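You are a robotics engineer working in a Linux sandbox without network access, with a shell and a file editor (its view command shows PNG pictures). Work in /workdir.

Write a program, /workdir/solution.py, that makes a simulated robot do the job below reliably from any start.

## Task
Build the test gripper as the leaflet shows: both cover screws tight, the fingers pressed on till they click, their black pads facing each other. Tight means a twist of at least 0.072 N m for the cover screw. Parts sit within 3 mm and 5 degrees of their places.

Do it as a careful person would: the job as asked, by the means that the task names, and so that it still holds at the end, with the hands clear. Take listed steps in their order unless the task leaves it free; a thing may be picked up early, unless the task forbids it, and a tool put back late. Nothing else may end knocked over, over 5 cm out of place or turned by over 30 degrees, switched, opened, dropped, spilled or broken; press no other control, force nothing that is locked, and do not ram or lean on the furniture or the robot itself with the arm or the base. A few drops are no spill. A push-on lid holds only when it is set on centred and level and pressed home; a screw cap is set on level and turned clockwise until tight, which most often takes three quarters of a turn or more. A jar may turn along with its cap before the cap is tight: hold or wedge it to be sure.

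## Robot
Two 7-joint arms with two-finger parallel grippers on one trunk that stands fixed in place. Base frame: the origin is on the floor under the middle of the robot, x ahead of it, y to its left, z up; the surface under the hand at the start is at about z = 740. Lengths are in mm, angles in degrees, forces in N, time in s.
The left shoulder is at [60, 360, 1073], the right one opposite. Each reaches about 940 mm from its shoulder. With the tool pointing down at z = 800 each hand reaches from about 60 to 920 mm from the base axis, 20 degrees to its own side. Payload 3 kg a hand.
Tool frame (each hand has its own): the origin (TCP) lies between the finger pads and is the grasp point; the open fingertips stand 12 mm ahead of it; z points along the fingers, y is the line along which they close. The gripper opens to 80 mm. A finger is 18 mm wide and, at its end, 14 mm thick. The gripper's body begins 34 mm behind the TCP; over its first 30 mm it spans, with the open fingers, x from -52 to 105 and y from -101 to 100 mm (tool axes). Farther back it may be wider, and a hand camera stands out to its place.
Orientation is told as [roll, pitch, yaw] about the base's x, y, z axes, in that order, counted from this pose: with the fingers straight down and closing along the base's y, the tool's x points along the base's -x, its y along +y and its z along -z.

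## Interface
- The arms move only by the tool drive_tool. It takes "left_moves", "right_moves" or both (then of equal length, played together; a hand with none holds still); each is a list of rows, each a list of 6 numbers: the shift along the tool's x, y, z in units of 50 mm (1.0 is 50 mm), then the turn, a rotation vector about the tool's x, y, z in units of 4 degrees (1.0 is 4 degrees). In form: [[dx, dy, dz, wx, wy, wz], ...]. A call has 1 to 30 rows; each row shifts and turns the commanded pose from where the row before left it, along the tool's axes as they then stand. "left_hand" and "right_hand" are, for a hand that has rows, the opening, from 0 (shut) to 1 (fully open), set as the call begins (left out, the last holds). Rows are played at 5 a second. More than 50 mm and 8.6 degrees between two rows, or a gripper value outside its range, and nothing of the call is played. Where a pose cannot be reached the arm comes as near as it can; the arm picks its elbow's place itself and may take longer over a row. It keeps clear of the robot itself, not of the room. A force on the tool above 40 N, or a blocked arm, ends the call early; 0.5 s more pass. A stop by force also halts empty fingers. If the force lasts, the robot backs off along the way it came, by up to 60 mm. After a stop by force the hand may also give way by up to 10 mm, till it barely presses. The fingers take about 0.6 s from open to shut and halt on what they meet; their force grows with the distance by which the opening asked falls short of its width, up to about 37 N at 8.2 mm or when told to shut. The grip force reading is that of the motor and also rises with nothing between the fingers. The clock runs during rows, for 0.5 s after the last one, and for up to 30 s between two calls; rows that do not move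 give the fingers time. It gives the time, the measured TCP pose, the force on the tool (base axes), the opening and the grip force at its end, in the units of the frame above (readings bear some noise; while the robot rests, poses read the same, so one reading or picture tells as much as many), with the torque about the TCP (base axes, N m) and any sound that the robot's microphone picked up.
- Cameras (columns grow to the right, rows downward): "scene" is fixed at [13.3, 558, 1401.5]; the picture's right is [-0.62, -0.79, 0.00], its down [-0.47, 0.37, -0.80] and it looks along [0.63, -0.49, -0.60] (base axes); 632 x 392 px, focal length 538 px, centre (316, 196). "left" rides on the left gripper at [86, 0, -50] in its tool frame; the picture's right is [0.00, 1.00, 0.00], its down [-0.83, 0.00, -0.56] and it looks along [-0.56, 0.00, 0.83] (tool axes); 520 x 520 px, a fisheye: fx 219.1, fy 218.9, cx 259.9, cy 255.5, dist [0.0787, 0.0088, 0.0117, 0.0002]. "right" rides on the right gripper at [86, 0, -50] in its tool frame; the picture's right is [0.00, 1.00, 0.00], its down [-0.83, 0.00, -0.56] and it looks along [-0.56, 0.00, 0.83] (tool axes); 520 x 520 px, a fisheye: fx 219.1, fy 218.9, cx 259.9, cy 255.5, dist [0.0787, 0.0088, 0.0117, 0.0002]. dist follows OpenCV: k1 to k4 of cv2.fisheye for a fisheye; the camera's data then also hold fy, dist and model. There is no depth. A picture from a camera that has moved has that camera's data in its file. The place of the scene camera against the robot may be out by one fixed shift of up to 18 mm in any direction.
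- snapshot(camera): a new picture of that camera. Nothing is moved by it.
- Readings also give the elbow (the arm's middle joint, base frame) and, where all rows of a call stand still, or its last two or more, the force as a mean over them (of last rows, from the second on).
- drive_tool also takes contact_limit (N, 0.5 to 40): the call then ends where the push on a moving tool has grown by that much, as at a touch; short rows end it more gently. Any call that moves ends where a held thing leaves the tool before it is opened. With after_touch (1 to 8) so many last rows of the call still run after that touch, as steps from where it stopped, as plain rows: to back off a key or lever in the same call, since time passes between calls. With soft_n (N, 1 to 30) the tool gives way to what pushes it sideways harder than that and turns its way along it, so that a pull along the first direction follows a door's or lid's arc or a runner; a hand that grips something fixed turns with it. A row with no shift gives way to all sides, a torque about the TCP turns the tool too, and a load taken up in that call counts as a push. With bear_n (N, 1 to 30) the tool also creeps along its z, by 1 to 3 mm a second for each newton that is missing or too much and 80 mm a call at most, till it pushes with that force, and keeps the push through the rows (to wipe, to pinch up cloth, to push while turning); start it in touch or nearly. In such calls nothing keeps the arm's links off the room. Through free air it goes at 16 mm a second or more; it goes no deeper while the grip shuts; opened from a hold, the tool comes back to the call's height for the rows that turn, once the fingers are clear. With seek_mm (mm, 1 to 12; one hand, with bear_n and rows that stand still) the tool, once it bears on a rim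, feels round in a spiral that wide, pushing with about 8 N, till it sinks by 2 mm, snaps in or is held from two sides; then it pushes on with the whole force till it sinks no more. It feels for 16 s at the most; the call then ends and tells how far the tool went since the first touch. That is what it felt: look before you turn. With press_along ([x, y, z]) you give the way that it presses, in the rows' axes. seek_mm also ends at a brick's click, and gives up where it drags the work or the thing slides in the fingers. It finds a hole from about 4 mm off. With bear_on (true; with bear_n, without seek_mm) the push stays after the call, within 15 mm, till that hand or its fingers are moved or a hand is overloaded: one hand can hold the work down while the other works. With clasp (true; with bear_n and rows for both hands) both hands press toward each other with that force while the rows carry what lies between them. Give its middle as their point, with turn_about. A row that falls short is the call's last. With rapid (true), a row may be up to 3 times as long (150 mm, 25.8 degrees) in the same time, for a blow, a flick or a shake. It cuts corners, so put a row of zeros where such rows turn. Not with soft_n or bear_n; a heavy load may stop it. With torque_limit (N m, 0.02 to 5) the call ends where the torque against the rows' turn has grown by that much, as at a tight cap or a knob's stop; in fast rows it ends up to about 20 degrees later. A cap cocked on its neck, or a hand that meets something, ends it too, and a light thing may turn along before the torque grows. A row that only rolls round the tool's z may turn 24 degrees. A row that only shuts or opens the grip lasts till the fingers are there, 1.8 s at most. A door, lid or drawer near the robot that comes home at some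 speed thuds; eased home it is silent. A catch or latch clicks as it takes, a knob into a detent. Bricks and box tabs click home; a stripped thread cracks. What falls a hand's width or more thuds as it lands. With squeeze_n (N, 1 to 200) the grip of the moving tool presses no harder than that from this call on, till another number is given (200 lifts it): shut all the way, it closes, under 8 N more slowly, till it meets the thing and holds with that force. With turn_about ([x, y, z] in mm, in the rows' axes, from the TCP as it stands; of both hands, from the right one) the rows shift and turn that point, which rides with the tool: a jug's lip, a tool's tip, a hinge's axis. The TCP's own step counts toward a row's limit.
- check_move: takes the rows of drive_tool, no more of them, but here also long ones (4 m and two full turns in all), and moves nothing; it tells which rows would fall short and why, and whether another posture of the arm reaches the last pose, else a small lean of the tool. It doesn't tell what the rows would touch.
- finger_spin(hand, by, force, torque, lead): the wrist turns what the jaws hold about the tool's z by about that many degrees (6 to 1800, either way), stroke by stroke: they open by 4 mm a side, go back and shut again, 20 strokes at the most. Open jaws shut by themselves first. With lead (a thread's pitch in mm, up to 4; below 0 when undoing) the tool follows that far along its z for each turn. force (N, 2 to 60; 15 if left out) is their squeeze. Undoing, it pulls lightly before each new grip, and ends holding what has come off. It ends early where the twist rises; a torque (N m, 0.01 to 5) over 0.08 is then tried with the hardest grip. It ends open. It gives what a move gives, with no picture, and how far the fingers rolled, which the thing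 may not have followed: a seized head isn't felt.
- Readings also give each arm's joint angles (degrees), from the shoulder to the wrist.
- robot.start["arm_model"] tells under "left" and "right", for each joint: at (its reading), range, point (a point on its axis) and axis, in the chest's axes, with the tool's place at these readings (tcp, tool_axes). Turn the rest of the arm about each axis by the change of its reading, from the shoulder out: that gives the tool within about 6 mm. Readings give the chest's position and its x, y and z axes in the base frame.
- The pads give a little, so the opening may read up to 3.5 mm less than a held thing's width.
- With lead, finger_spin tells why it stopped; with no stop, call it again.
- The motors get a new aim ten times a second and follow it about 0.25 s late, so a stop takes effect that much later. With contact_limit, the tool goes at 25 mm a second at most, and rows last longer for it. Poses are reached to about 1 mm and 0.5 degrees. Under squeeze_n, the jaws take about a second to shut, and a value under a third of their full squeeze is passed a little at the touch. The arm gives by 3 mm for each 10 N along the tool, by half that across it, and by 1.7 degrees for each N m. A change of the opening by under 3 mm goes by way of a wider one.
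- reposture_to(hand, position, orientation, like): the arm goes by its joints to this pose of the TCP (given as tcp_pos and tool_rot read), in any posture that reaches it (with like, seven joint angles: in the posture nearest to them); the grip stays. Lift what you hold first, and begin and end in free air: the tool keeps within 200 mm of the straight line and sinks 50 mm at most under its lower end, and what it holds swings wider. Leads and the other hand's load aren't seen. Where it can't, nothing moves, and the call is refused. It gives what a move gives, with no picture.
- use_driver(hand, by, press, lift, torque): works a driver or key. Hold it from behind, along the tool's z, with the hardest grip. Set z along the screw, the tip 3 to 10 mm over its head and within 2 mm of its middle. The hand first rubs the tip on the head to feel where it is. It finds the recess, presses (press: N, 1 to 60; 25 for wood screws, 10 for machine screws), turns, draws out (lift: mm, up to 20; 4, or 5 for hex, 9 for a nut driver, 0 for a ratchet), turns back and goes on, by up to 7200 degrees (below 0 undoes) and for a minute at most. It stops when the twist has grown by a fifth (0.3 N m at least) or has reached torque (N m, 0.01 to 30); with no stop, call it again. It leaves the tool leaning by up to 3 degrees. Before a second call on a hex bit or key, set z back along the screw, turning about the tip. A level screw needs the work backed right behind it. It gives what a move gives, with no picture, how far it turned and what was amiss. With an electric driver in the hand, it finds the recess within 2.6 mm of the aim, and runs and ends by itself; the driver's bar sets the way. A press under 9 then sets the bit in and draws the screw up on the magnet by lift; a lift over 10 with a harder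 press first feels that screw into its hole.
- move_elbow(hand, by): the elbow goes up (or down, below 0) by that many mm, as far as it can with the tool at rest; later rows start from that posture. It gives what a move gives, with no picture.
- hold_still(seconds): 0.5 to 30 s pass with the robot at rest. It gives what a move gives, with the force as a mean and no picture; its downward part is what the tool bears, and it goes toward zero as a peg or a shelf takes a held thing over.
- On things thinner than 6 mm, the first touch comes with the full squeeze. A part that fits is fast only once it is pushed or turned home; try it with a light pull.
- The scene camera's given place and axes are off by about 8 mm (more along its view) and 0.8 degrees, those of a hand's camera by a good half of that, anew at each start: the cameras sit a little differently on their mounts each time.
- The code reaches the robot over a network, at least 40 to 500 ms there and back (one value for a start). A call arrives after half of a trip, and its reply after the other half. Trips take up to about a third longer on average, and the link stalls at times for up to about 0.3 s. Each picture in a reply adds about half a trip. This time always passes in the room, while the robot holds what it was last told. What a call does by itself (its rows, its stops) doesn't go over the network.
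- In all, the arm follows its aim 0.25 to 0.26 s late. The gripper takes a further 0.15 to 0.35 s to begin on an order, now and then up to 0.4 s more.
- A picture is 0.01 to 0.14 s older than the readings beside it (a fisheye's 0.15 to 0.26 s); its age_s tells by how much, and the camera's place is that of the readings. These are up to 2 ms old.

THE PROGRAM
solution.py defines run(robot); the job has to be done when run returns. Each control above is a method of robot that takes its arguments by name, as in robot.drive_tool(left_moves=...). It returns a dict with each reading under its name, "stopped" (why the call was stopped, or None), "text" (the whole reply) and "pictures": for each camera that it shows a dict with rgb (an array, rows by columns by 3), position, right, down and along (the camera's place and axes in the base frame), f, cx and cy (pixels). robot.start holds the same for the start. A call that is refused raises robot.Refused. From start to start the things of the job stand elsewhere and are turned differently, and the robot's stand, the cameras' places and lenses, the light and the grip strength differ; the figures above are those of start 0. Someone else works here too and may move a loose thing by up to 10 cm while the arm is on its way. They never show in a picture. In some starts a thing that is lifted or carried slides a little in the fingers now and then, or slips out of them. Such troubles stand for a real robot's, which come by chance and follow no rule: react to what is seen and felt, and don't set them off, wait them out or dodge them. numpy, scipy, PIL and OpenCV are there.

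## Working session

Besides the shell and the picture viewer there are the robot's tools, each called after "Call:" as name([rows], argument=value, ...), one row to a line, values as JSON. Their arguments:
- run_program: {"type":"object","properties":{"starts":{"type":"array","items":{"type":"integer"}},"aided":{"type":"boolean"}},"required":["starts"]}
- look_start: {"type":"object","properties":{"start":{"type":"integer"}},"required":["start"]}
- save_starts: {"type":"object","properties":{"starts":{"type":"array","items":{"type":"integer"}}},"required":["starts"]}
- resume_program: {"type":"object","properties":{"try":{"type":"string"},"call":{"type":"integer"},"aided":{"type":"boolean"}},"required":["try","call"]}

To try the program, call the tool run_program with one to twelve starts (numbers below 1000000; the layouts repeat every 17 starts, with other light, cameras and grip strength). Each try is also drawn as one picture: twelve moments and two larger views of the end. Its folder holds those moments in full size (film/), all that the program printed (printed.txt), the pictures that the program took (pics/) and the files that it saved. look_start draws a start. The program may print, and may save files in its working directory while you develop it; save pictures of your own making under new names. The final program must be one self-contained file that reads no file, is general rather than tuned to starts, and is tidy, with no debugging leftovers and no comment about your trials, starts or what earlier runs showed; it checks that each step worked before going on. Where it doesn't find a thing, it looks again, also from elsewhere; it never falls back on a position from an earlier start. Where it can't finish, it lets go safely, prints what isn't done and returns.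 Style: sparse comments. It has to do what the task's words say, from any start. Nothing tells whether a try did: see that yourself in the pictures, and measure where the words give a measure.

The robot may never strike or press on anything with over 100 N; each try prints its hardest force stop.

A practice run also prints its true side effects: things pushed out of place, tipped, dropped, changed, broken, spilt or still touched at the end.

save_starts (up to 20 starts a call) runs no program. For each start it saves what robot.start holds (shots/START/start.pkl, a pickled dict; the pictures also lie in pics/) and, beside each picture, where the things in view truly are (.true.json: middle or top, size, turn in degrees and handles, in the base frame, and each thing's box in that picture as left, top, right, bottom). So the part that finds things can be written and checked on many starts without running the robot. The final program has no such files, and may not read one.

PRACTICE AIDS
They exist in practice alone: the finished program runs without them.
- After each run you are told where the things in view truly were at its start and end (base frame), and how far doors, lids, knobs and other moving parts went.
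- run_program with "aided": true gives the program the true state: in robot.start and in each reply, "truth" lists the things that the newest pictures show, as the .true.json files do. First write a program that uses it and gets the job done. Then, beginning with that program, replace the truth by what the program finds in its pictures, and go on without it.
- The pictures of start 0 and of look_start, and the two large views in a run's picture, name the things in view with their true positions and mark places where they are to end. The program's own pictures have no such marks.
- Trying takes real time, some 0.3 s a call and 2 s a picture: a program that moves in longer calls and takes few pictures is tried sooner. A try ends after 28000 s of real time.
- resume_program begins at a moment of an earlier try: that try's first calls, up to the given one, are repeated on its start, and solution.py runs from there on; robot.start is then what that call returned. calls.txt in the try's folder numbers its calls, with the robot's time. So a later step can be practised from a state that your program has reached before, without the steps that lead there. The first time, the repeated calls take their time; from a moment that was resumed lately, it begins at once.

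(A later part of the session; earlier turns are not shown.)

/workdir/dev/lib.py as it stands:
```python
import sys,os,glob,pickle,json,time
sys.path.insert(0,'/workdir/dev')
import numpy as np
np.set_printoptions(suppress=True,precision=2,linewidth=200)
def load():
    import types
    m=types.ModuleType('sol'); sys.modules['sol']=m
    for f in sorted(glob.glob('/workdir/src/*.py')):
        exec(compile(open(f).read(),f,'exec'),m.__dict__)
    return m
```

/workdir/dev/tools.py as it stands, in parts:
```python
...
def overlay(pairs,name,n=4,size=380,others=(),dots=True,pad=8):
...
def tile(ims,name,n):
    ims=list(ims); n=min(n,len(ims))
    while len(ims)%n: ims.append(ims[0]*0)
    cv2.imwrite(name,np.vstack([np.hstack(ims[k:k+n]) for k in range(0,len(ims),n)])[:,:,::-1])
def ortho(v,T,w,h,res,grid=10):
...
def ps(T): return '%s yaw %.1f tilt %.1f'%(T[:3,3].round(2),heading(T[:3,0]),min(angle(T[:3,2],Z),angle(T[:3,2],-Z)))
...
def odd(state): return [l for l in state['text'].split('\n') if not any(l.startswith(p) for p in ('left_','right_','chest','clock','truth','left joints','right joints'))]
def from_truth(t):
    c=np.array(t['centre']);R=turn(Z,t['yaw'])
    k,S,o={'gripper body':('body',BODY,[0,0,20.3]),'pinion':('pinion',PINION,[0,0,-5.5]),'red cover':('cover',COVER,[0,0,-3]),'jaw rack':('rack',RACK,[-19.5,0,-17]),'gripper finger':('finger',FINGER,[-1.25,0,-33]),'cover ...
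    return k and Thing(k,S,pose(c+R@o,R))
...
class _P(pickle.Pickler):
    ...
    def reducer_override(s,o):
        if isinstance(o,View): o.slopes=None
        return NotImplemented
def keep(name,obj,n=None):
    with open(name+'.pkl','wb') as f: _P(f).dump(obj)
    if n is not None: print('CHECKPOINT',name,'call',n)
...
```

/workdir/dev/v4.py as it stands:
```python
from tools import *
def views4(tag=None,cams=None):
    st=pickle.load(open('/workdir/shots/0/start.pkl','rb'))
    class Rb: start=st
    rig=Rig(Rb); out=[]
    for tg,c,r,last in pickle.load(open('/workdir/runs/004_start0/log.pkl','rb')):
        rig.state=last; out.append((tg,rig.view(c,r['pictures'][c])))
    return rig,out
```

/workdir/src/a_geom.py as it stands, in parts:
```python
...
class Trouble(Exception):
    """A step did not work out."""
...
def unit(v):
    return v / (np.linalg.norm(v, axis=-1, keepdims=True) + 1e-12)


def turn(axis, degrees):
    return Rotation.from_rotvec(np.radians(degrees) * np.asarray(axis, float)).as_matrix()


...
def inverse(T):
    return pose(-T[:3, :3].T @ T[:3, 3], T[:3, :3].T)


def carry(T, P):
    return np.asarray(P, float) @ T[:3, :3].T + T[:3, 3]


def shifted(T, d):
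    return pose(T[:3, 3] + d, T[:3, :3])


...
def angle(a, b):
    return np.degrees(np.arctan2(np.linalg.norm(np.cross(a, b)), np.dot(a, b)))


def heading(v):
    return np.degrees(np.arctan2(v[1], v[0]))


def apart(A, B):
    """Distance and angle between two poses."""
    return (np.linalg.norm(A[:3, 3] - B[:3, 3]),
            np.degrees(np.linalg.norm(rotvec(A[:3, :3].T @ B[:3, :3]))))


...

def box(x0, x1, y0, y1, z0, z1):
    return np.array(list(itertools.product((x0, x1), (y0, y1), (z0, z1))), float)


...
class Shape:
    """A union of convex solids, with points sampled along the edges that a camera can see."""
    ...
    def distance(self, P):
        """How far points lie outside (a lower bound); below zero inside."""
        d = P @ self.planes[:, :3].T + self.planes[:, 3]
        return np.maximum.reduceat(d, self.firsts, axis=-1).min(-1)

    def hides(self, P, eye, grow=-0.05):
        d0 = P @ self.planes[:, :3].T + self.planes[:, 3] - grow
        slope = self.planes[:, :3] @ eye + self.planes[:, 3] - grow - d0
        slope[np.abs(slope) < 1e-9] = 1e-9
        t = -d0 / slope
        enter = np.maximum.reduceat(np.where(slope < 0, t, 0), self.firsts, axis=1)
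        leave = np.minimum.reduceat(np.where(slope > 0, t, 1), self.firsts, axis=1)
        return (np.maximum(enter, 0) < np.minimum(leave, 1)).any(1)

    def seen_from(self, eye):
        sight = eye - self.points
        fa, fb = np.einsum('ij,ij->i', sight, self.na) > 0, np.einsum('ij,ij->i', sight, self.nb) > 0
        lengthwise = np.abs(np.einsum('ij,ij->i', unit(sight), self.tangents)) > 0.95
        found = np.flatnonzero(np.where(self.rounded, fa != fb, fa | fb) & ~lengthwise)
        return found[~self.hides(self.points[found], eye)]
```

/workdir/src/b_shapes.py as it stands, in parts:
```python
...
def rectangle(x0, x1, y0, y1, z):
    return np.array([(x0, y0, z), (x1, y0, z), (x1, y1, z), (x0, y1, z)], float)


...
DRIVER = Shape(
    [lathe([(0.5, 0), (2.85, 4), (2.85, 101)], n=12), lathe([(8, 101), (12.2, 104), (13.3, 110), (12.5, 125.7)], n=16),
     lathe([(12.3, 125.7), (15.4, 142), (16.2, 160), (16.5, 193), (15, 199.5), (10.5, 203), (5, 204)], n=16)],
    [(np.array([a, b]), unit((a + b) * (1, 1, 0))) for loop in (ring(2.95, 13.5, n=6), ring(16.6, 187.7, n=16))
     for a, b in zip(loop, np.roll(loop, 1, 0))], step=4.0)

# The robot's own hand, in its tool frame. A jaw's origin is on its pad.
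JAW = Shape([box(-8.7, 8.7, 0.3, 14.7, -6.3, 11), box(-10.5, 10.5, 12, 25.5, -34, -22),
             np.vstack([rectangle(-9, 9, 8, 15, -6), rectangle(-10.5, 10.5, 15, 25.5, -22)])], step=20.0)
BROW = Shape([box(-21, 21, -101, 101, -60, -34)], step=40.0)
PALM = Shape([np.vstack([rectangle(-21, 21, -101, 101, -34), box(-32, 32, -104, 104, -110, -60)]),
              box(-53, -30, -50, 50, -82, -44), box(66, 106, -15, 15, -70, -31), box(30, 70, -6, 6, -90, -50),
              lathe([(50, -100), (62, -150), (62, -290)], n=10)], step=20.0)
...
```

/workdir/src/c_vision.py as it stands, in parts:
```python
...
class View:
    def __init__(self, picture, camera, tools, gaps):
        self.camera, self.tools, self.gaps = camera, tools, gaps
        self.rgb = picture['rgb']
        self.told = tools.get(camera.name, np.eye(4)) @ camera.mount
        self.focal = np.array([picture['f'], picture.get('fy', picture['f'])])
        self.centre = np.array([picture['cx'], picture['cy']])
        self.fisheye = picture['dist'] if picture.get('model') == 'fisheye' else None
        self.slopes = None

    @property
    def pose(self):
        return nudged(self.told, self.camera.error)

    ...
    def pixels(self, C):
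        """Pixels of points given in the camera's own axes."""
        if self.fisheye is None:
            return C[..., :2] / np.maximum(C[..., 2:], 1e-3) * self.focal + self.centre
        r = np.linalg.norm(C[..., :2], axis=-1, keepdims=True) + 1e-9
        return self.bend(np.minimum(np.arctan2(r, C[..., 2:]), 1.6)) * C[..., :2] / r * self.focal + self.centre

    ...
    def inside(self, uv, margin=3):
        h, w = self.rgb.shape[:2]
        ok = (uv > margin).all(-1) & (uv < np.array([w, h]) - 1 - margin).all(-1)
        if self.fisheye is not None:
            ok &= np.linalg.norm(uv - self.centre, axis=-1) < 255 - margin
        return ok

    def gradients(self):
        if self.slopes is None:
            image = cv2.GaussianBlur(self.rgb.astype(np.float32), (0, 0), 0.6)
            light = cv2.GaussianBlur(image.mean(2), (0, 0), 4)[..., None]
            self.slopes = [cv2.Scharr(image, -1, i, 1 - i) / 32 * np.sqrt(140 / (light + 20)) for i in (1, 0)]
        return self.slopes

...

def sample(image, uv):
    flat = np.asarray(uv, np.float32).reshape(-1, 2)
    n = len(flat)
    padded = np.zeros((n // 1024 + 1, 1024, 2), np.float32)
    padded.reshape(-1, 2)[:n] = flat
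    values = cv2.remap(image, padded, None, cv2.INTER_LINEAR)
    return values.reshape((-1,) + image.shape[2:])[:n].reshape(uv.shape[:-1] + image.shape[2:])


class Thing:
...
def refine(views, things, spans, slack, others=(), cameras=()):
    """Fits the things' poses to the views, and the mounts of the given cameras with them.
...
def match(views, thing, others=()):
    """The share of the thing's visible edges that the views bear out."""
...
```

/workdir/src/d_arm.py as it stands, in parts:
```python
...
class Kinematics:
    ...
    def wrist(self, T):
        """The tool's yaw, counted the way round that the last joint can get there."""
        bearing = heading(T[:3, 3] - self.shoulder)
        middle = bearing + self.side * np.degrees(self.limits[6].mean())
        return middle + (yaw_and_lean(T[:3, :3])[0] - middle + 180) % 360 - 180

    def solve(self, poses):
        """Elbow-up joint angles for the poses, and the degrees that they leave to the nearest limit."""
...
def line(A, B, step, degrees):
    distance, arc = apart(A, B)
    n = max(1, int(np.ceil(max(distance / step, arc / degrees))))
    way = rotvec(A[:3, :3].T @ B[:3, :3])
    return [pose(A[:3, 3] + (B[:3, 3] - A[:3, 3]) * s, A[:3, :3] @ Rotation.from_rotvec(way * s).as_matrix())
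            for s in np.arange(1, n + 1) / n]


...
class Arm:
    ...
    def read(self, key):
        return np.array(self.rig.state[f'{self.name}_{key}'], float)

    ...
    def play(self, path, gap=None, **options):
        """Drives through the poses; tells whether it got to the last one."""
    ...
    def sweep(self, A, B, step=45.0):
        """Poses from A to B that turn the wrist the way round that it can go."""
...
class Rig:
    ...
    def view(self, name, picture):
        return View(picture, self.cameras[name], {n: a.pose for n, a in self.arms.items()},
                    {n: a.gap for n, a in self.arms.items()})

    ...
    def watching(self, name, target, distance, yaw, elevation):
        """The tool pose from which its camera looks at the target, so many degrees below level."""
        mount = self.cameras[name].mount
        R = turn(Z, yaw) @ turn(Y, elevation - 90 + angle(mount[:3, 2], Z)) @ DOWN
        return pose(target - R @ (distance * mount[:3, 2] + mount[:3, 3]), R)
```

```bash
cd /workdir && cat > /tmp/t.py <<'E'
import sys; sys.path.insert(0,'/workdir/dev')
from tools import *
for i in range(17):
    st=pickle.load(open(f'/workdir/shots/{i}/start.pkl','rb'))
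    th={}
    for f in glob.glob(f'/workdir/shots/{i}/pics/*.true.json'):
        for t in json.load(open(f))['things']: th[(t['name'],tuple(t['centre']))]=t
    print(i,st['left_tcp_pos'],st['right_tcp_pos'],st['left_tool_rot'],st['chest position'],len(th),[(t['centre'],t['yaw'],t['size']) for t in th.values() if t['name'] in('leaflet','gripper kit board')])
print(st['arm_model']['left'])
E
python /tmp/t.py
```

```text
0 [574.3, 234.2, 1021.0] [525.4, -233.2, 1042.8] [0.0, 0.0, 0.0] [0.0, 0.1, 1073.2] 12 [([545.0, -30.0, 749.0], -90.0, [620.0, 320.0, 18.0]), ([884.0, -83.0, 873.0], -83.0, [420.0, 193.0, 265.0])]
1 [406.2, 60.2, 1086.6] [526.3, -348.8, 1091.9] [0.0, 0.0, 0.0] [-0.0, -0.0, 1073.0] 11 [([550.0, -127.0, 749.0], -89.0, [620.0, 320.0, 18.0])]
2 [630.9, 121.2, 1084.1] [498.3, -401.9, 1029.2] [0.0, 0.0, 0.0] [-0.1, 0.0, 1072.8] 11 [([550.0, -155.0, 749.0], -89.0, [620.0, 320.0, 18.0]), ([897.0, -33.0, 873.0], -86.0, [420.0, 193.0, 265.0])]
3 [509.7, 157.8, 1097.5] [453.0, -294.0, 1107.0] [0.0, 0.0, 0.0] [0.1, -0.1, 1073.0] 11 [([531.0, -104.0, 749.0], -90.0, [620.0, 320.0, 18.0])]
4 [533.9, 129.7, 1094.3] [415.3, -313.0, 1025.7] [0.0, 0.0, 0.0] [0.1, 0.1, 1072.9] 9 []
5 [633.8, 179.7, 1068.8] [464.3, -304.0, 1090.9] [0.0, 0.0, 0.0] [0.0, -0.1, 1073.1] 9 [([582.0, -103.0, 749.0], -91.0, [620.0, 320.0, 18.0])]
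6 [664.6, 127.2, 1081.6] [604.9, -313.5, 1023.2] [0.0, 0.0, 0.0] [-0.1, 0.1, 1073.1] 10 [([647.0, -38.0, 749.0], -88.0, [620.0, 320.0, 18.0]), ([989.0, -9.0, 873.0], -89.0, [420.0, 193.0, 265.0])]
7 [582.0, 161.5, 1053.7] [450.7, -308.0, 1064.0] [0.0, 0.0, 0.0] [-0.2, 0.1, 1072.9] 12 [([495.0, -80.0, 749.0], -90.0, [620.0, 320.0, 18.0]), ([850.0, -81.0, 873.0], -88.0, [420.0, 193.0, 265.0])]
8 [545.0, 190.0, 1065.6] [576.0, -276.8, 1054.8] [0.0, 0.0, 0.0] [-0.2, -0.0, 1073.0] 9 [([545.0, -80.0, 749.0], -90.0, [620.0, 320.0, 18.0])]
9 [480.1, 70.4, 1035.8] [464.9, -254.3, 1060.2] [0.0, 0.0, 0.0] [-0.0, 0.2, 1073.0] 12 [([486.0, -49.0, 749.0], -89.0, [620.0, 320.0, 18.0]), ([852.0, 43.0, 873.0], -90.0, [420.0, 193.0, 265.0])]
10 [483.1, 201.7, 1078.9] [594.2, -303.2, 1083.8] [0.0, 0.0, 0.0] [-0.1, -0.2, 1073.0] 11 [([645.0, -30.0, 749.0], -90.0, [620.0, 320.0, 18.0])]
11 [575.7, 222.6, 1029.0] [504.3, -211.6, 1015.6] [0.0, 0.0, 0.0] [0.1, -0.1, 1072.8] 10 [([609.0, -65.0, 749.0], -91.0, [620.0, 320.0, 18.0])]
12 [595.0, 104.7, 1059.4] [618.6, -314.6, 1030.5] [0.0, 0.0, 0.0] [0.1, 0.0, 1073.0] 12 [([583.0, -47.0, 749.0], -91.0, [620.0, 320.0, 18.0]), ([918.0, -120.0, 873.0], -90.0, [420.0, 193.0, 265.0])]
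13 [616.3, 255.5, 1043.3] [586.9, -341.5, 1006.3] [0.0, 0.0, 0.0] [0.1, -0.0, 1073.2] 12 [([859.0, 36.0, 873.0], -85.0, [420.0, 193.0, 265.0]), ([490.0, -23.0, 749.0], -89.0, [620.0, 320.0, 18.0])]
14 [574.8, 145.5, 1024.4] [516.6, -249.6, 1059.5] [0.0, 0.0, 0.0] [-0.1, -0.1, 1072.9] 9 [([597.0, -76.0, 749.0], -91.0, [620.0, 320.0, 18.0])]
15 [566.3, 124.1, 1037.9] [520.3, -277.7, 1082.7] [0.0, 0.0, 0.0] [-0.1, -0.0, 1073.0] 10 [([684.0, -39.0, 749.0], -88.0, [620.0, 320.0, 18.0])]
16 [579.8, 105.9, 1010.1] [504.9, -251.9, 1105.1] [0.0, 0.0, 0.0] [-0.0, 0.0, 1073.0] 12 [([595.0, -30.0, 749.0], -90.0, [620.0, 320.0, 18.0]), ([948.0, 45.0, 873.0], -95.0, [420.0, 193.0, 265.0])]
{'at': [20.35, 8.89, 5.92, 116.59, -1.12, 54.58, 26.84], 'range': [[-164.0, 164.0], [-99.0, 99.0], [-164.0, 164.0], [6.0, 174.0], [-164.0, 164.0], [-33.0, 179.0], [-209.0, 119.0]], 'point': [[60.0, 360.0, 0.0], [60.0, 360.0, 0.0], [105.8, 343.0, 312.2], [178.8, 306.9, 299.5], [501.4, 145.4, 144.2], [501.4, 145.4, 144.2], [579.9, 105.7, 37.1]], 'axis': [[0.0, 0.0, -1.0], [0.3477, 0.9376, 0.0], [-0.1448, 0.0537, -0.988], [0.4414, 0.8972, -0.0159], [-0.7271, 0.368, 0.5797], [0.4516, 0.8922, 0.0], [0.0001, 0.0, 1.0]], 'slides': [False, False, False, False, False, False, False], 'tcp': [579.9, 105.7, -62.9], 'tool_axes': [[-1.0, 0.0, 0.0001], [0.0, 1.0, 0.0], [-0.0001, 0.0, -1.0]]}
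```

```bash
cd /workdir && cat > /tmp/t.py <<'E'
import sys; sys.path.insert(0,'/workdir/dev')
from v4 import *
rig,vs=views4()
print([(i,t) for i,(t,v) in enumerate(vs)])
def start_views(i):
    st=pickle.load(open(f'/workdir/shots/{i}/start.pkl','rb'))
    class Rb: start=st
    rig=Rig(Rb); return rig,{c:rig.view(c,p) for c,p in st['pictures'].items()}
ims=[]
for i,b in ((0,(545,-30,-90)),(13,(490,-23,-89)),(2,(550,-155,-89))):
    rig,V=start_views(i)
    B=pose([b[0],b[1],758],turn(Z,b[2]))
    ims.append(ortho(V['right'],B@pose([200,70,0]),240,200,.4))
tile(ims,'/tmp/a.png',3)
ims=[]
for i,b in ((0,(884,-83,-83)),(13,(859,36,-85)),(2,(897,-33,-86)),(7,(850,-81,-88))):
    rig,V=start_views(i)
    Lf=pose([b[0],b[1],740],turn(Z,b[2]))@pose([0,-96.5,0],turn(X,62))@pose([0,148.5,0])
    ims.append(ortho(V['left'],Lf,480,360,1,grid=20)); ims.append(ortho(V['scene'],Lf,480,360,1,grid=20))
tile(ims,'/tmp/b.png',4)
E
python /tmp/t.py
```

```text
[(0, 'body'), (1, 'body'), (2, 'body'), (3, 'body'), (4, 'body'), (5, 'body'), (6, 'body'), (7, 'body'), (8, 'body'), (9, 'body'), (10, 'body'), (11, 'body'), (12, 'body'), (13, 'body'), (14, 'body'), (15, 'cover'), (16, 'cover'), (17, 'cover'), (18, 'cover'), (19, 'cover'), (20, 'driver'), (21, 'driver'), (22, 'driver'), (23, 'driver'), (24, 'driver'), (25, 'driver'), (26, 'screw'), (27, 'screw'), (28, 'screw'), (29, 'screw'), (30, 'rack'), (31, 'rack'), (32, 'rack'), (33, 'rack'), (34, 'rack'), (35, 'rack'), (36, 'rack'), (37, 'rack'), (38, 'rack'), (39, 'rack'), (40, 'finger'), (41, 'finger'), (42, 'finger'), (43, 'finger'), (44, 'finger'), (45, 'finger'), (46, 'finger'), (47, 'finger'), (48, 'finger'), (49, 'finger'), (50, 'finger'), (51, 'rack2'), (52, 'rack2'), (53, 'rack2'), (54, 'rack2'), (55, 'rack2'), (56, 'rack2'), (57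, 'pinion'), (58, 'pinion'), (59, 'pinion')]
```

View /tmp/a.png

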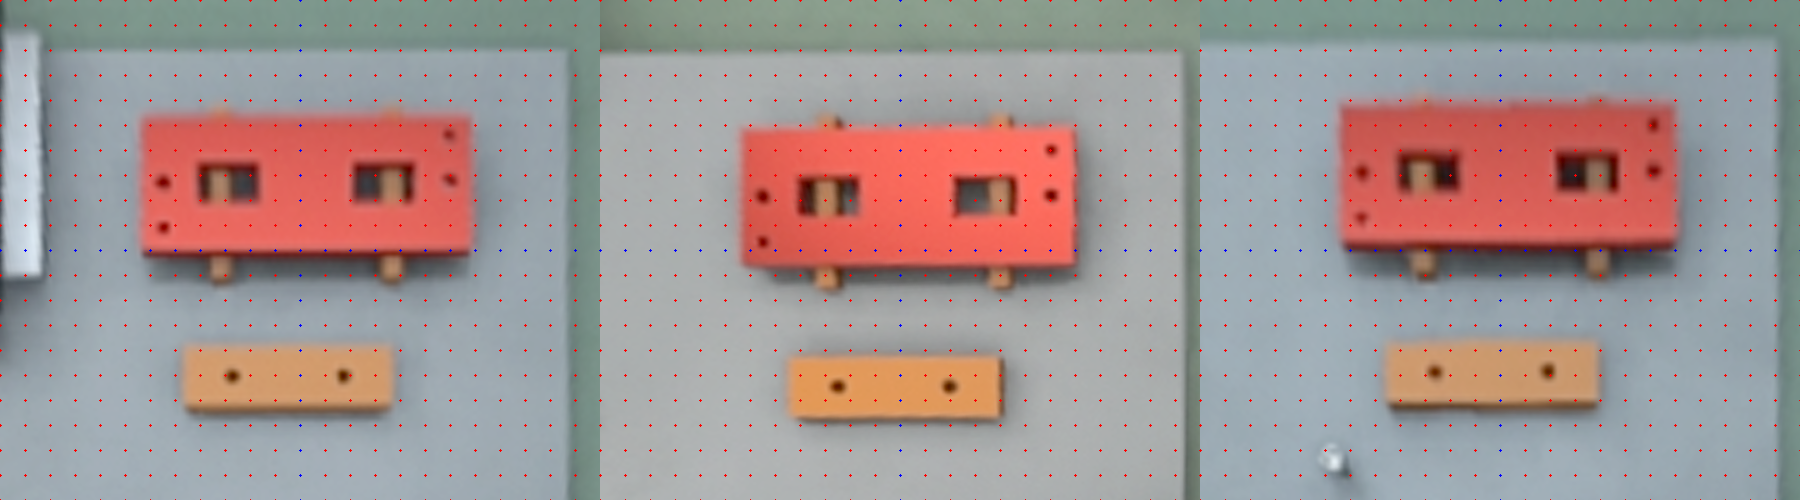

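View /tmp/b.png

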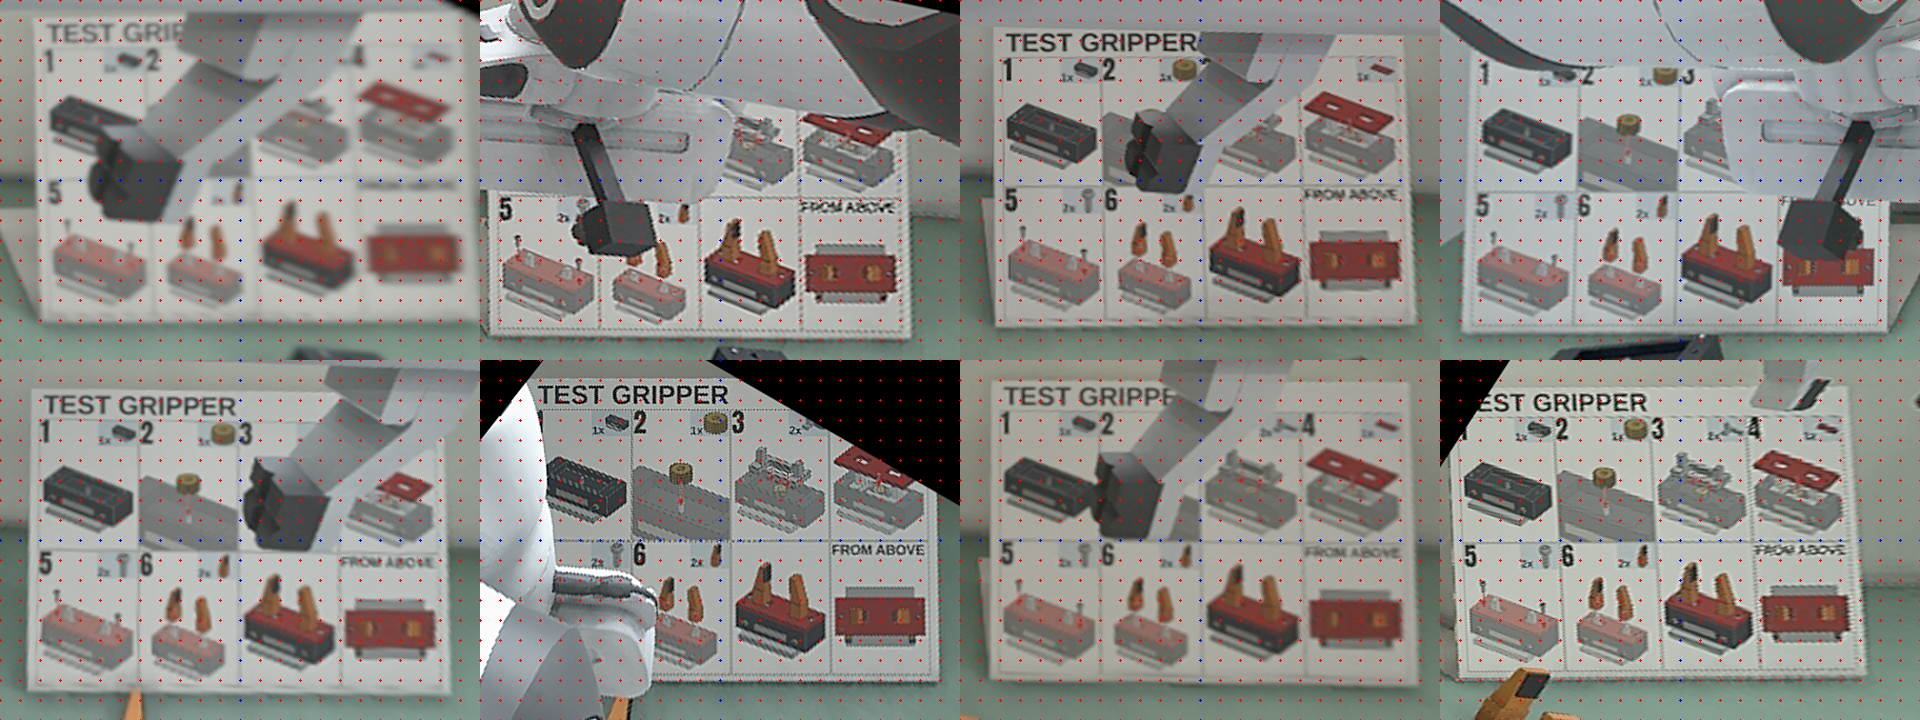

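```bash
cd /workdir && python - <<'E'
import re
p='src/a_geom.py'; s=open(p).read()
old=s[s.index("    def hides(self"):s.index("    def seen_from")]
new='''    def hides(self, P, eye, grow=-0.05):
        """Which points it keeps from being seen."""
        hidden = np.linalg.norm(np.cross(unit(P - eye), self.middle - eye), axis=1) < self.radius + 2 * abs(grow)
        d0 = P[hidden] @ self.planes[:, :3].T + self.planes[:, 3] - grow
        slope = self.planes[:, :3] @ eye + self.planes[:, 3] - grow - d0
        slope[np.abs(slope) < 1e-9] = 1e-9
        t = -d0 / slope
        enter = np.maximum.reduceat(np.where(slope < 0, t, 0), self.firsts, axis=1)
        leave = np.minimum.reduceat(np.where(slope > 0, t, 1), self.firsts, axis=1)
        hidden[hidden] = (np.maximum(enter, 0) < np.minimum(leave, 1)).any(1)
        return hidden

'''
s=s.replace(old,new)
s=s.replace('''def box(x0''','''def thinned(items, most):
    return items[np.linspace(0, len(items) - 1, min(most, len(items))).astype(int)]


def grid(half_x, half_y, step):
    xs, ys = (np.arange(-(half // step), half // step + 1) * step for half in (half_x, half_y))
    return np.stack(np.meshgrid(xs, ys, [0.0], indexing='ij'), -1)[:, :, 0]


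def box(x0''')
open(p,'w').write(s)

p='src/b_shapes.py'; s=open(p).read()
s=s.replace('''# The robot's own hand''','''# Board: the origin is the middle of its top. It bears a strip and the cover's two supports.
BOARD_THICK = 10.0
FITTINGS = [box(155, 239, 6, 32, 0, 6), box(162, 170, 60, 130, 0, 8), box(230, 238, 60, 130, 0, 8)]
BOARD_BOXES = [box(-310, 310, -160, 160, -BOARD_THICK, 0)] + FITTINGS
BOARD = Shape(BOARD_BOXES, step=8.0)

# Leaflet: the origin is the middle of its foot, it leans back along y.
LEAFLET = Shape([np.vstack([rectangle(-210, 210, 0, 0.6, 0), rectangle(-210, 210, 139.4, 140, 262)])], step=10.0)

# The robot's own hand''')
open(p,'w').write(s)

p='src/c_vision.py'; s=open(p).read()
s=s.replace("        self.slopes = None\n","        self.slopes, self.maps = None, {}\n")
s=s.replace('''

def sample(image, uv):''','''
    def evidence(self, span):
        """For each pixel and each of eight directions, how clear an edge lies within span pixels."""
        if span not in self.maps:
            gx, gy = self.gradients()
            xx, xy, yy = (gx * gx).sum(2), (gx * gy).sum(2), (gy * gy).sum(2)
            power, way = xx + yy, 0.5 * np.arctan2(2 * xy, xx - yy)
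            clarity = power / (power + 25) * power / (cv2.dilate(power, np.ones((3, 3))) + 1e-6)
            clarity *= self.inside(np.indices(power.shape)[::-1].transpose(1, 2, 0), 4)
            disc = cv2.getStructuringElement(cv2.MORPH_ELLIPSE, (2 * span - 1,) * 2)
            layers = np.stack([cv2.dilate(clarity * np.cos(way - k * np.pi / 8) ** 8, disc) for k in range(8)], -1)
            layers = cv2.GaussianBlur(layers, (0, 0), 0.3 + span / 2.5)
            self.maps[span] = (layers - 0.5 * layers.mean(-1, keepdims=True)).astype(np.float16)
        return self.maps[span]


def sample(image, uv):''')
s+='''

def hunt(views, shape, trials, span, most=60):
    """Tries each pose at each of its offsets; gives the best place of each pose with its score, best first."""
    found = []
    for T, offsets in trials:
        total, count = np.zeros(len(offsets)), 0
        for view in views:
            back = inverse(view.pose)
            shown = thinned(shape.seen_from(inverse(back @ T)[:3, 3]), most)
            P = shape.points[shown]
            C = carry(back @ T, P)
            way = view.pixels(carry(back @ T, P + 0.1 * shape.tangents[shown])) - view.pixels(C)
            layer = np.rint(np.arctan2(-way[:, 0], way[:, 1]) * 8 / np.pi).astype(int) % 8
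            uv = np.rint(view.pixels((C + (offsets @ back[:3, :3].T)[:, None]).astype(np.float32))).astype(int)
            u, v = (np.clip(uv[..., i], 0, view.rgb.shape[1 - i] - 1) for i in (0, 1))
            total += view.evidence(span)[v, u, layer].sum(1, dtype=float)
            count += len(shown)
        found.append((total.max() / max(count, 1), shifted(T, offsets[total.argmax()])))
    return sorted(found, key=lambda item: -item[0])
'''
open(p,'w').write(s)
E
cat > src/e_bench.py <<'E'


# ---------------------------------------------------------------- what stands on the table

def hand_parts(name, gap, palm=BROW):
    jaws = [Thing('jaw', JAW, pose((0, s * gap / 2, 0), turn(Z, 90 - 90 * s)), name) for s in (1, -1)]
    return jaws + [Thing('palm', palm, pose(), name)]


def fit_large(views, kind, shape, places, yaws):
    """The best fit of a large flat-standing thing near any of the places."""
    offsets = grid(60, 60, 12).reshape(-1, 3)
    trials = [(pose(p, turn(Z, yaw)), offsets) for p in places for yaw in yaws]
    things = [Thing(kind, shape, T) for _, T in hunt(views, shape, trials, 5, 100)[:4]]
    for thing in things:
        refine(views, [thing], [10, 7, 5, 3], (30, 30, 3, 0.02, 0.02, 6))
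    return max(things, key=lambda thing: match(views, thing))
E
cat >> dev/tools.py <<'E'
def start_views(i):
    st=pickle.load(open(f'/workdir/shots/{i}/start.pkl','rb'))
    class Rb: start=st
    rig=Rig(Rb); return rig,{c:rig.view(c,p) for c,p in st['pictures'].items()}
def start_truth(i):
    th={}
    for f in glob.glob(f'/workdir/shots/{i}/pics/*.true.json'):
        for t in json.load(open(f))['things']: th[(t['name'],tuple(t['centre']))]=t
    return list(th.values())
E
sed -i 's/if isinstance(o,View): o.slopes=None/if isinstance(o,View): o.slopes=None; o.maps={}/' dev/tools.py
cat > /tmp/t.py <<'E'
import sys; sys.path.insert(0,'/workdir/dev')
from tools import *
O=[]
for i in range(17):
    rig,V=start_views(i); t0=time.time(); vs=[V['left'],V['right']]
    b=fit_large(vs,'board',BOARD,grid(130,130,130).reshape(-1,3)+(600,-60,750),range(-108,-71,3))
    t1=time.time()
    l=fit_large(list(V.values()),'leaflet',LEAFLET,carry(b.T,grid(130,0,130).reshape(-1,3)+(0,265,-10)),heading(b.T[:3,0])+np.arange(-16,17,4))
    tr={t['name']:t for t in start_truth(i)}
    print(i,ps(b.T),'%.2f'%match(vs,b),[tr[k][q] for k in ['gripper kit board'] if k in tr for q in('centre','yaw')],'|',carry(l.T,[0,96.5,0]).round(),'%.0f %.2f'%(heading(l.T[:3,0]),match(V.values(),l)),[tr[k][q] for k in ['leaflet'] if k in tr for q in('centre','yaw')],'%.1f %.1f'%(t1-t0,time.time()-t1))
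    O+=[(V['left'],l)]
overlay(O,'/tmp/a.png',6,320)
E
python /tmp/t.py
```

```text
0 [542.72 -39.11 749.12] yaw -89.6 tilt 0.0 0.38 [[545.0, -30.0, 749.0], -90.0] | [890. -86. 739.] -80 0.31 [[884.0, -83.0, 873.0], -83.0] 0.8 0.3
1 [ 551.37 -125.68  746.19] yaw -88.7 tilt 0.0 0.64 [[550.0, -127.0, 749.0], -89.0] | [891. -23. 728.] -85 0.50 [] 0.9 0.4
2 [ 550.35 -157.2   749.14] yaw -88.6 tilt 0.0 0.49 [[550.0, -155.0, 749.0], -89.0] | [905. -33. 738.] -87 0.50 [[897.0, -33.0, 873.0], -86.0] 0.9 0.3
3 [ 534.51 -102.79  743.96] yaw -89.9 tilt 0.0 0.62 [[531.0, -104.0, 749.0], -90.0] | [927.  -8. 732.] -91 0.50 [] 0.8 0.3
4 [ 708.32 -113.74  749.13] yaw -89.4 tilt 0.0 0.44 [] | [1026. -174.  737.] -92 0.39 [] 0.8 0.3
5 [ 579.63 -108.85  753.34] yaw -90.8 tilt 0.0 0.56 [[582.0, -103.0, 749.0], -91.0] | [ 954. -114.  747.] -100 0.50 [] 0.8 0.3
6 [648.28 -34.57 747.48] yaw -87.7 tilt 0.0 0.55 [[647.0, -38.0, 749.0], -88.0] | [990.  -9. 732.] -91 0.54 [[989.0, -9.0, 873.0], -89.0] 0.8 0.3
7 [494.77 -76.21 749.38] yaw -91.0 tilt 0.0 0.53 [[495.0, -80.0, 749.0], -90.0] | [856. -83. 743.] -89 0.45 [[850.0, -81.0, 873.0], -88.0] 0.8 0.3
8 [545.14 -82.33 744.84] yaw -89.8 tilt 0.0 0.54 [[545.0, -80.0, 749.0], -90.0] | [889.  10. 739.] -82 0.47 [] 0.7 0.3
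9 [483.48 -50.37 745.86] yaw -89.2 tilt 0.0 0.51 [[486.0, -49.0, 749.0], -89.0] | [854.  37. 729.] -91 0.33 [[852.0, 43.0, 873.0], -90.0] 0.7 0.3
10 [638.18 -31.58 747.66] yaw -89.8 tilt 0.0 0.55 [[645.0, -30.0, 749.0], -90.0] | [1000.  -57.  734.] -85 0.35 [] 0.6 0.3
11 [605.07 -67.24 753.91] yaw -90.6 tilt 0.0 0.49 [[609.0, -65.0, 749.0], -91.0] | [951. -15. 734.] -93 0.44 [] 0.6 0.3
12 [588.66 -44.28 747.1 ] yaw -91.1 tilt 0.0 0.58 [[583.0, -47.0, 749.0], -91.0] | [ 927. -118.  738.] -91 0.33 [[918.0, -120.0, 873.0], -90.0] 0.6 0.3
13 [485.6  -26.36 749.08] yaw -89.4 tilt 0.0 0.47 [[490.0, -23.0, 749.0], -89.0] | [854.  32. 740.] -85 0.48 [[859.0, 36.0, 873.0], -85.0] 0.6 0.3
14 [600.01 -83.68 746.68] yaw -89.8 tilt 0.0 0.51 [[597.0, -76.0, 749.0], -91.0] | [ 965. -105.  746.] -85 0.38 [] 0.6 0.3
15 [682.51 -36.8  746.52] yaw -88.9 tilt 0.0 0.53 [[684.0, -39.0, 749.0], -88.0] | [1057.  -74.  746.] -93 0.51 [] 0.6 0.3
16 [603.21 -34.68 746.88] yaw -91.0 tilt 0.0 0.46 [[595.0, -30.0, 749.0], -90.0] | [945.  24. 747.] -94 0.44 [[948.0, 45.0, 873.0], -95.0] 0.6 0.3
```

```bash
cd /workdir && cat >> src/e_bench.py <<'E'


class Bench:
    """The board, the leaflet and the parts found so far."""

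    def __init__(self, views):
        places = grid(130, 130, 130).reshape(-1, 3) + (600, -60, 750)
        self.board = fit_large([v for v in views if v.camera.name in HANDS], 'board', BOARD, places, range(-108, -71, 3))
        places = carry(self.board.T, grid(130, 0, 130).reshape(-1, 3) + (0, 265, -BOARD_THICK))
        self.leaflet = fit_large(views, 'leaflet', LEAFLET, places, heading(self.board.T[:3, 0]) + np.arange(-16, 17, 4))
        self.parts = []

    @property
    def level(self):
        return self.board.T[2, 3]

    def ground(self, P, margin=0.0):
        """The height of the table, the board or its fittings under the points."""
        Q = carry(inverse(self.board.T), P)[..., :2]
        height = np.full(Q.shape[:-1], -BOARD_THICK)
        for solid in BOARD_BOXES:
            height[((Q > solid[0, :2] - margin) & (Q < solid[-1, :2] + margin)).all(-1)] = solid[-1, 2]
        return height + self.level

    def off_leaflet(self, T, pieces):
        back = inverse(self.leaflet.T) @ T
        return min(LEAFLET_STAND.distance(carry(back @ p.T, p.shape.skin)).min() for p in pieces)

    def off_ground(self, T, pieces):
        points = [carry(T @ p.T, p.shape.skin) for p in pieces]
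        return min((P[:, 2] - self.ground(P, 2.0)).min() for P in points)

    def off_parts(self, T, pieces, parts, enough=30.0):
        """The least distance from the pieces, which ride with a tool at T, to the parts."""
        least = enough
        for piece, part in itertools.product(pieces, parts):
            there = inverse(T @ piece.T) @ part.T
            if piece.shape.distance(carry(there, part.shape.middle)) < part.shape.radius + least:
                least = min(least, piece.shape.distance(carry(there, part.shape.skin)).min())
        return least

    def in_sight(self, eye, thing):
        """The share of the thing that no other part hides."""
        P = carry(thing.T, thinned(thing.shape.skin, 40))
        hidden = np.zeros(len(P), bool)
        for other in self.parts:
            if other is not thing:
                back = inverse(other.T)
                hidden |= other.shape.hides(carry(back, P), carry(back, eye))
        return 1 - hidden.mean()
E
python - <<'E'
p='/workdir/src/b_shapes.py'; s=open(p).read()
s=s.replace('''step=10.0)

# The robot's own hand''','''step=10.0)
LEAFLET_STAND = Shape([np.vstack([rectangle(-210, 210, 0, 200, -20), LEAFLET.corners])], step=100.0)

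# The robot's own hand''')
open(p,'w').write(s)
E
cat > src/f_crew.py <<'E'


# ---------------------------------------------------------------- getting about and looking

class Crew(Rig):
    """The two arms at the bench: one works while the other stands aside."""

    def __init__(self, robot):
        super().__init__(robot)
        self.bench = Bench([self.view(name, picture) for name, picture in robot.start['pictures'].items()])

    def pieces(self, arm, gap=80.0):
        return hand_parts(arm.name, gap, PALM) + ([arm.held] if arm.held else [])

    def route(self, arm, B):
        """A way to B that crosses the bench above everything on it."""
        bench, pieces = self.bench, self.pieces(arm)
        corners = np.vstack([carry(p.T, p.shape.corners) for p in pieces])
        floor = max([bench.level + 66] + [carry(p.T, p.shape.corners)[:, 2].max() for p in bench.parts]) + 14
        for extra in (0, 40, 80, 130, 190):
            A1, B1 = (shifted(T, Z * max(0, floor + extra - carry(T, corners)[:, 2].min())) for T in (arm.aim, B))
            across = [shifted(T, Z * max(0, floor - carry(T, corners)[:, 2].min())) for T in arm.sweep(A1, B1)]
            allowed = min(15, bench.off_leaflet(A1, pieces) - 1, bench.off_leaflet(B1, pieces) - 1)
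            if all(bench.off_leaflet(T, pieces) > allowed for T in across):
                stops = [arm.aim, A1] + across[:-1] + [B1, B1, B] if A1[2, 3] - arm.aim[2, 3] < 1 else \
                    [arm.aim, A1, A1] + across[:-1] + [B1, B1, B]
                return [T for P, Q in zip(stops, stops[1:]) for T in line(P, Q, 48.0, 8.4)]
        raise Trouble('there is no free way past the leaflet')

    def travel(self, arm, T, **options):
        if not arm.play(self.route(arm, T), **options):
            raise Trouble(f'the {arm.name} arm did not get there: {self.state["stopped"] or "out of reach"}')

    def park(self, arm):
        home = pose((400, 450 * np.sign(arm.model.shoulder[1]), self.bench.level + 290), DOWN)
        if apart(arm.aim, home)[0] > 20:
            self.travel(arm, home)

    def take_turn(self, name):
        for other in self.arms.values():
            if other.name != name:
                self.park(other)
        return self.arms[name]

    def free(self, arm, poses, margin=15.0):
        """Those of the poses, in their order, at which the open hand can stand."""
        bench, pieces = self.bench, self.pieces(arm)
        for T, spare in zip(poses, arm.model.solve(poses)[1]):
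            if spare > 6 and min(bench.off_leaflet(T, pieces), bench.off_ground(T, pieces),
                                 bench.off_parts(T, pieces, bench.parts)) > margin:
                yield T

    def watch(self, arm, thing, count=2, distance=175.0):
        """Pictures of the thing from several sides."""
        target, mount = carry(thing.T, thing.shape.middle), self.cameras[arm.name].mount
        poses = [self.watching(arm.name, target, distance + back, yaw, elevation)
                 for yaw in range(-180, 180, 30) for elevation, back in ((56, 0), (42, 30), (70, 0), (56, 70), (30, 100))]
        eyes = np.array([(T @ mount)[:3, 3] for T in poses])
        merit = np.array([2 * self.bench.in_sight(eye, thing) - angle(T[:3, 2], -Z) / 150
                          - np.linalg.norm(eye - target) / 250 for T, eye in zip(poses, eyes)])
        views, fresh = [], np.full(len(poses), 1.0)
        for _ in range(count):
            turning = np.array([abs(arm.model.wrist(T) - arm.model.wrist(arm.aim)) for T in poses])
            order = np.argsort(turning / 500 - merit - fresh)
            T = next(self.free(arm, [poses[k] for k in order]), None)
            if T is None:
                raise Trouble(f'the {arm.name} camera cannot get near the {thing.kind}')
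            self.travel(arm, T, gap=80)
            views.append(self.look(arm.name))
            fresh = np.minimum(fresh, [angle(eye - target, views[-1].pose[:3, 3] - target) / 45 for eye in eyes])
        return views

    def survey(self, yaw=0.0, height=200.0):
        """Pictures of the whole board and the table round it."""
        views = []
        for name in sorted(HANDS, key=lambda n: self.arms[n].aim[0, 3]):
            arm = self.take_turn(name)
            side = -np.sign(arm.model.shoulder[1])
            for along, across in ((270, -100), (90, -100), (90, 110), (270, 110)):
                spot = carry(self.bench.board.T, (side * along, across, 0))
                toward = unit((arm.model.shoulder - spot) * (1, 1, 0))
                poses = [self.watching(name, spot + toward * back, height / np.sin(np.radians(elevation)), side * yaw, elevation)
                         for back in range(0, 200, 30) for elevation in (64, 56)]
                for T in itertools.islice(self.free(arm, poses, 30), 1):
                    self.travel(arm, T, gap=80)
                    views.append(self.look(name))
        return views
E
cat > solution.py <<'E'
import sys; sys.path.insert(0,'/workdir/dev')
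from tools import *
def run(robot):
    t0=time.time(); crew=Crew(robot); seen={}
    look=crew.look
    class Rb:
        start=robot.start; Refused=robot.Refused
        def __getattr__(s,k): return getattr(robot,k)
        def snapshot(s,camera):
            r=robot.snapshot(camera=camera)
            for t in r.get('truth',[]): seen[(t['name'],tuple(np.round(np.array(t['centre'])/12)))]=t
            return r
    crew.robot=Rb()
    out=dict(start=[crew.view(n,p) for n,p in robot.start['pictures'].items()])
    out['survey']=crew.survey(); print('survey',crew.state['clock'],time.time()-t0,list(crew.state['pictures']))
    truth=[]
    for t in seen.values():
        if not any(t['name']==u['name'] and np.linalg.norm(np.subtract(t['centre'],u['centre']))<8 for u in truth): truth.append(t)
    out['truth']=truth; things=[]
    for t in truth:
        th=from_truth(t)
        if t['name']=='kit screwdriver': th=Thing('driver',DRIVER,pose(t['centre'],turn(Z,t['yaw'])@turn(Y,-90))@pose([0,0,-102]))
        if th:
            if t['tilt']>45: th.T=pose(t['centre'],turn(Z,t['yaw'])@turn(Y,90))@pose(-th.shape.middle)
            things.append((th,t))
    crew.bench.parts=[th for th,t in things]; out['close']=[]
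    ys=lambda th:carry(th.T,th.shape.middle)[1]
    for th,t in sorted(things,key=lambda p:ys(p[0]),reverse=crew.arms['left'].aim[0,3]>crew.arms['right'].aim[0,3]):
        try:
            arm=crew.take_turn('left' if ys(th)>-20 else 'right')
            out['close'].append((th.kind,t,crew.watch(arm,th,2,175 if th.shape.radius<60 else 210)))
        except Trouble as e: print('trouble',th.kind,t['centre'],e,odd(crew.state))
    print('done',crew.state['clock'],time.time()-t0,len(things))
    keep('data',out)
E
```

```text
(no output)
```

Call:
run_program(starts=[0,1,2,4], aided=true)

```text
start 0: the program ran to its end; ended at 6 s after 2 calls; force stops 0; side effects: none; picture: runs/021_start0/film.png
truly, at the start (base frame, mm): gripper body middle [655.0, -81.0, 776.0], turned -180.0 degrees; pinion middle [698.0, 45.0, 755.0], turned -175.0 degrees; red cover middle [640.0, -230.0, 761.0], turned -90.0 degrees; jaw rack middle [477.0, 299.0, 763.0], turned -156.0 degrees; jaw rack middle [641.0, 134.0, 767.0], turned -160.0 degrees; gripper finger middle [634.0, 67.0, 783.0], turned -148.0 degrees; cover screw middle [430.0, -98.0, 759.0], turned 1.0 degrees; gripper finger middle [645.0, 314.0, 773.0], turned -7.0 degrees; cover screw middle [536.0, 55.0, 759.0], turned -106.0 degrees; kit screwdriver middle [470.0, -200.0, 765.0], turned -90.0 degrees; gripper kit board middle [545.0, -30.0, 749.0], turned -90.0 degrees; leaflet middle [884.0, -83.0, 873.0], turned -83.0 degrees
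truly, at the end (base frame, mm): gripper body middle [655.0, -81.0, 776.0], turned -180.0 degrees; pinion middle [698.0, 45.0, 755.0], turned -175.0 degrees; red cover middle [640.0, -230.0, 761.0], turned -90.0 degrees; jaw rack middle [477.0, 299.0, 763.0], turned -156.0 degrees; jaw rack middle [641.0, 134.0, 767.0], turned -160.0 degrees; gripper finger middle [634.0, 67.0, 783.0], turned -148.0 degrees; cover screw middle [430.0, -98.0, 759.0], turned 1.0 degrees; gripper finger middle [645.0, 314.0, 773.0], turned -7.0 degrees; cover screw middle [536.0, 55.0, 759.0], turned -106.0 degrees; kit screwdriver middle [470.0, -200.0, 765.0], turned -90.0 degrees
survey 6.4 7.762781143188477 []
done 6.4 7.762876272201538 0

start 1: the program ran to its end; ended at 7 s after 2 calls; force stops 0; side effects: none; picture: runs/021_start1/film.png
truly, at the start (base frame, mm): gripper body middle [595.0, -126.0, 776.0], turned -89.0 degrees; pinion middle [522.0, -39.0, 755.0], turned 32.0 degrees; red cover middle [649.0, -325.0, 761.0], turned -89.0 degrees; jaw rack middle [461.0, 164.0, 767.0], turned 31.0 degrees; jaw rack middle [442.0, -138.0, 767.0], turned 21.0 degrees; gripper finger middle [612.0, 54.0, 783.0], turned 160.0 degrees; cover screw middle [722.0, -229.0, 743.0], turned 60.0 degrees; gripper finger middle [723.0, 2.0, 773.0], turned -80.0 degrees; cover screw middle [688.0, -87.0, 759.0], turned 125.0 degrees; kit screwdriver middle [479.0, -299.0, 765.0], turned -89.0 degrees; gripper kit board middle [550.0, -127.0, 749.0], turned -89.0 degrees
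truly, at the end (base frame, mm): gripper body middle [595.0, -126.0, 776.0], turned -89.0 degrees; pinion middle [522.0, -39.0, 755.0], turned 32.0 degrees; red cover middle [649.0, -325.0, 761.0], turned -89.0 degrees; jaw rack middle [461.0, 164.0, 767.0], turned 31.0 degrees; jaw rack middle [442.0, -138.0, 767.0], turned 21.0 degrees; gripper finger middle [612.0, 54.0, 783.0], turned 160.0 degrees; cover screw middle [722.0, -229.0, 743.0], turned 60.0 degrees; gripper finger middle [723.0, 2.0, 773.0], turned -80.0 degrees; cover screw middle [688.0, -87.0, 759.0], turned 125.0 degrees; kit screwdriver middle [479.0, -299.0, 765.0], turned -89.0 degrees
survey 6.5 8.152942419052124 []
done 6.5 8.153028964996338 0

start 2: the program ran to its end; ended at 6 s after 2 calls; force stops 0; side effects: none; picture: runs/021_start2/film.png
truly, at the start (base frame, mm): gripper body middle [560.0, -131.0, 776.0], turned 121.0 degrees; pinion middle [500.0, 165.0, 749.0], turned 3.0 degrees; red cover middle [648.0, -353.0, 761.0], turned -89.0 degrees; jaw rack middle [606.0, 127.0, 767.0], turned -29.0 degrees; jaw rack middle [723.0, -158.0, 762.0], turned 112.0 degrees; gripper finger middle [633.0, -1.0, 783.0], turned 137.0 degrees; cover screw middle [534.0, -287.0, 759.0], turned 48.0 degrees; gripper finger middle [754.0, 70.0, 751.0], turned -92.0 degrees; kit screwdriver middle [478.0, -326.0, 765.0], turned -89.0 degrees; gripper kit board middle [550.0, -155.0, 749.0], turned -89.0 degrees; leaflet middle [897.0, -33.0, 873.0], turned -86.0 degrees
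truly, at the end (base frame, mm): gripper body middle [560.0, -131.0, 776.0], turned 121.0 degrees; pinion middle [500.0, 165.0, 749.0], turned 3.0 degrees; red cover middle [648.0, -353.0, 761.0], turned -89.0 degrees; jaw rack middle [606.0, 127.0, 767.0], turned -29.0 degrees; jaw rack middle [723.0, -158.0, 762.0], turned 112.0 degrees; gripper finger middle [633.0, -1.0, 783.0], turned 137.0 degrees; cover screw middle [534.0, -287.0, 759.0], turned 48.0 degrees; gripper finger middle [754.0, 70.0, 751.0], turned -92.0 degrees; kit screwdriver middle [478.0, -326.0, 765.0], turned -89.0 degrees; gripper kit board middle [550.0, -155.0, 749.0], turned -89.0 degrees
survey 6.1 7.306591749191284 []
done 6.1 7.3066651821136475 0

start 4: the program ran to its end; ended at 6 s after 2 calls; force stops 0; side effects: none; picture: runs/021_start4/film.png
truly, at the start (base frame, mm): gripper body middle [756.0, -113.0, 776.0], turned -90.0 degrees; pinion middle [686.0, -21.0, 755.0], turned -105.0 degrees; red cover middle [808.0, -312.0, 761.0], turned -90.0 degrees; jaw rack middle [650.0, -115.0, 767.0], turned -42.0 degrees; jaw rack middle [765.0, 2.0, 767.0], turned 105.0 degrees; gripper finger middle [863.0, 45.0, 783.0], turned 0.0 degrees; cover screw middle [794.0, -206.0, 759.0], turned 95.0 degrees; gripper finger middle [559.0, 38.0, 783.0], turned -37.0 degrees; kit screwdriver middle [637.0, -284.0, 765.0], turned -90.0 degrees
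truly, at the end (base frame, mm): gripper body middle [756.0, -113.0, 776.0], turned -90.0 degrees; pinion middle [686.0, -21.0, 755.0], turned -105.0 degrees; red cover middle [808.0, -312.0, 761.0], turned -90.0 degrees; jaw rack middle [650.0, -115.0, 767.0], turned -42.0 degrees; jaw rack middle [765.0, 2.0, 767.0], turned 105.0 degrees; gripper finger middle [863.0, 45.0, 783.0], turned 0.0 degrees; cover screw middle [794.0, -206.0, 759.0], turned 95.0 degrees; gripper finger middle [559.0, 38.0, 783.0], turned -37.0 degrees; kit screwdriver middle [637.0, -284.0, 765.0], turned -90.0 degrees
survey 6.0 6.90437388420105 []
done 6.0 6.904473781585693 0
```

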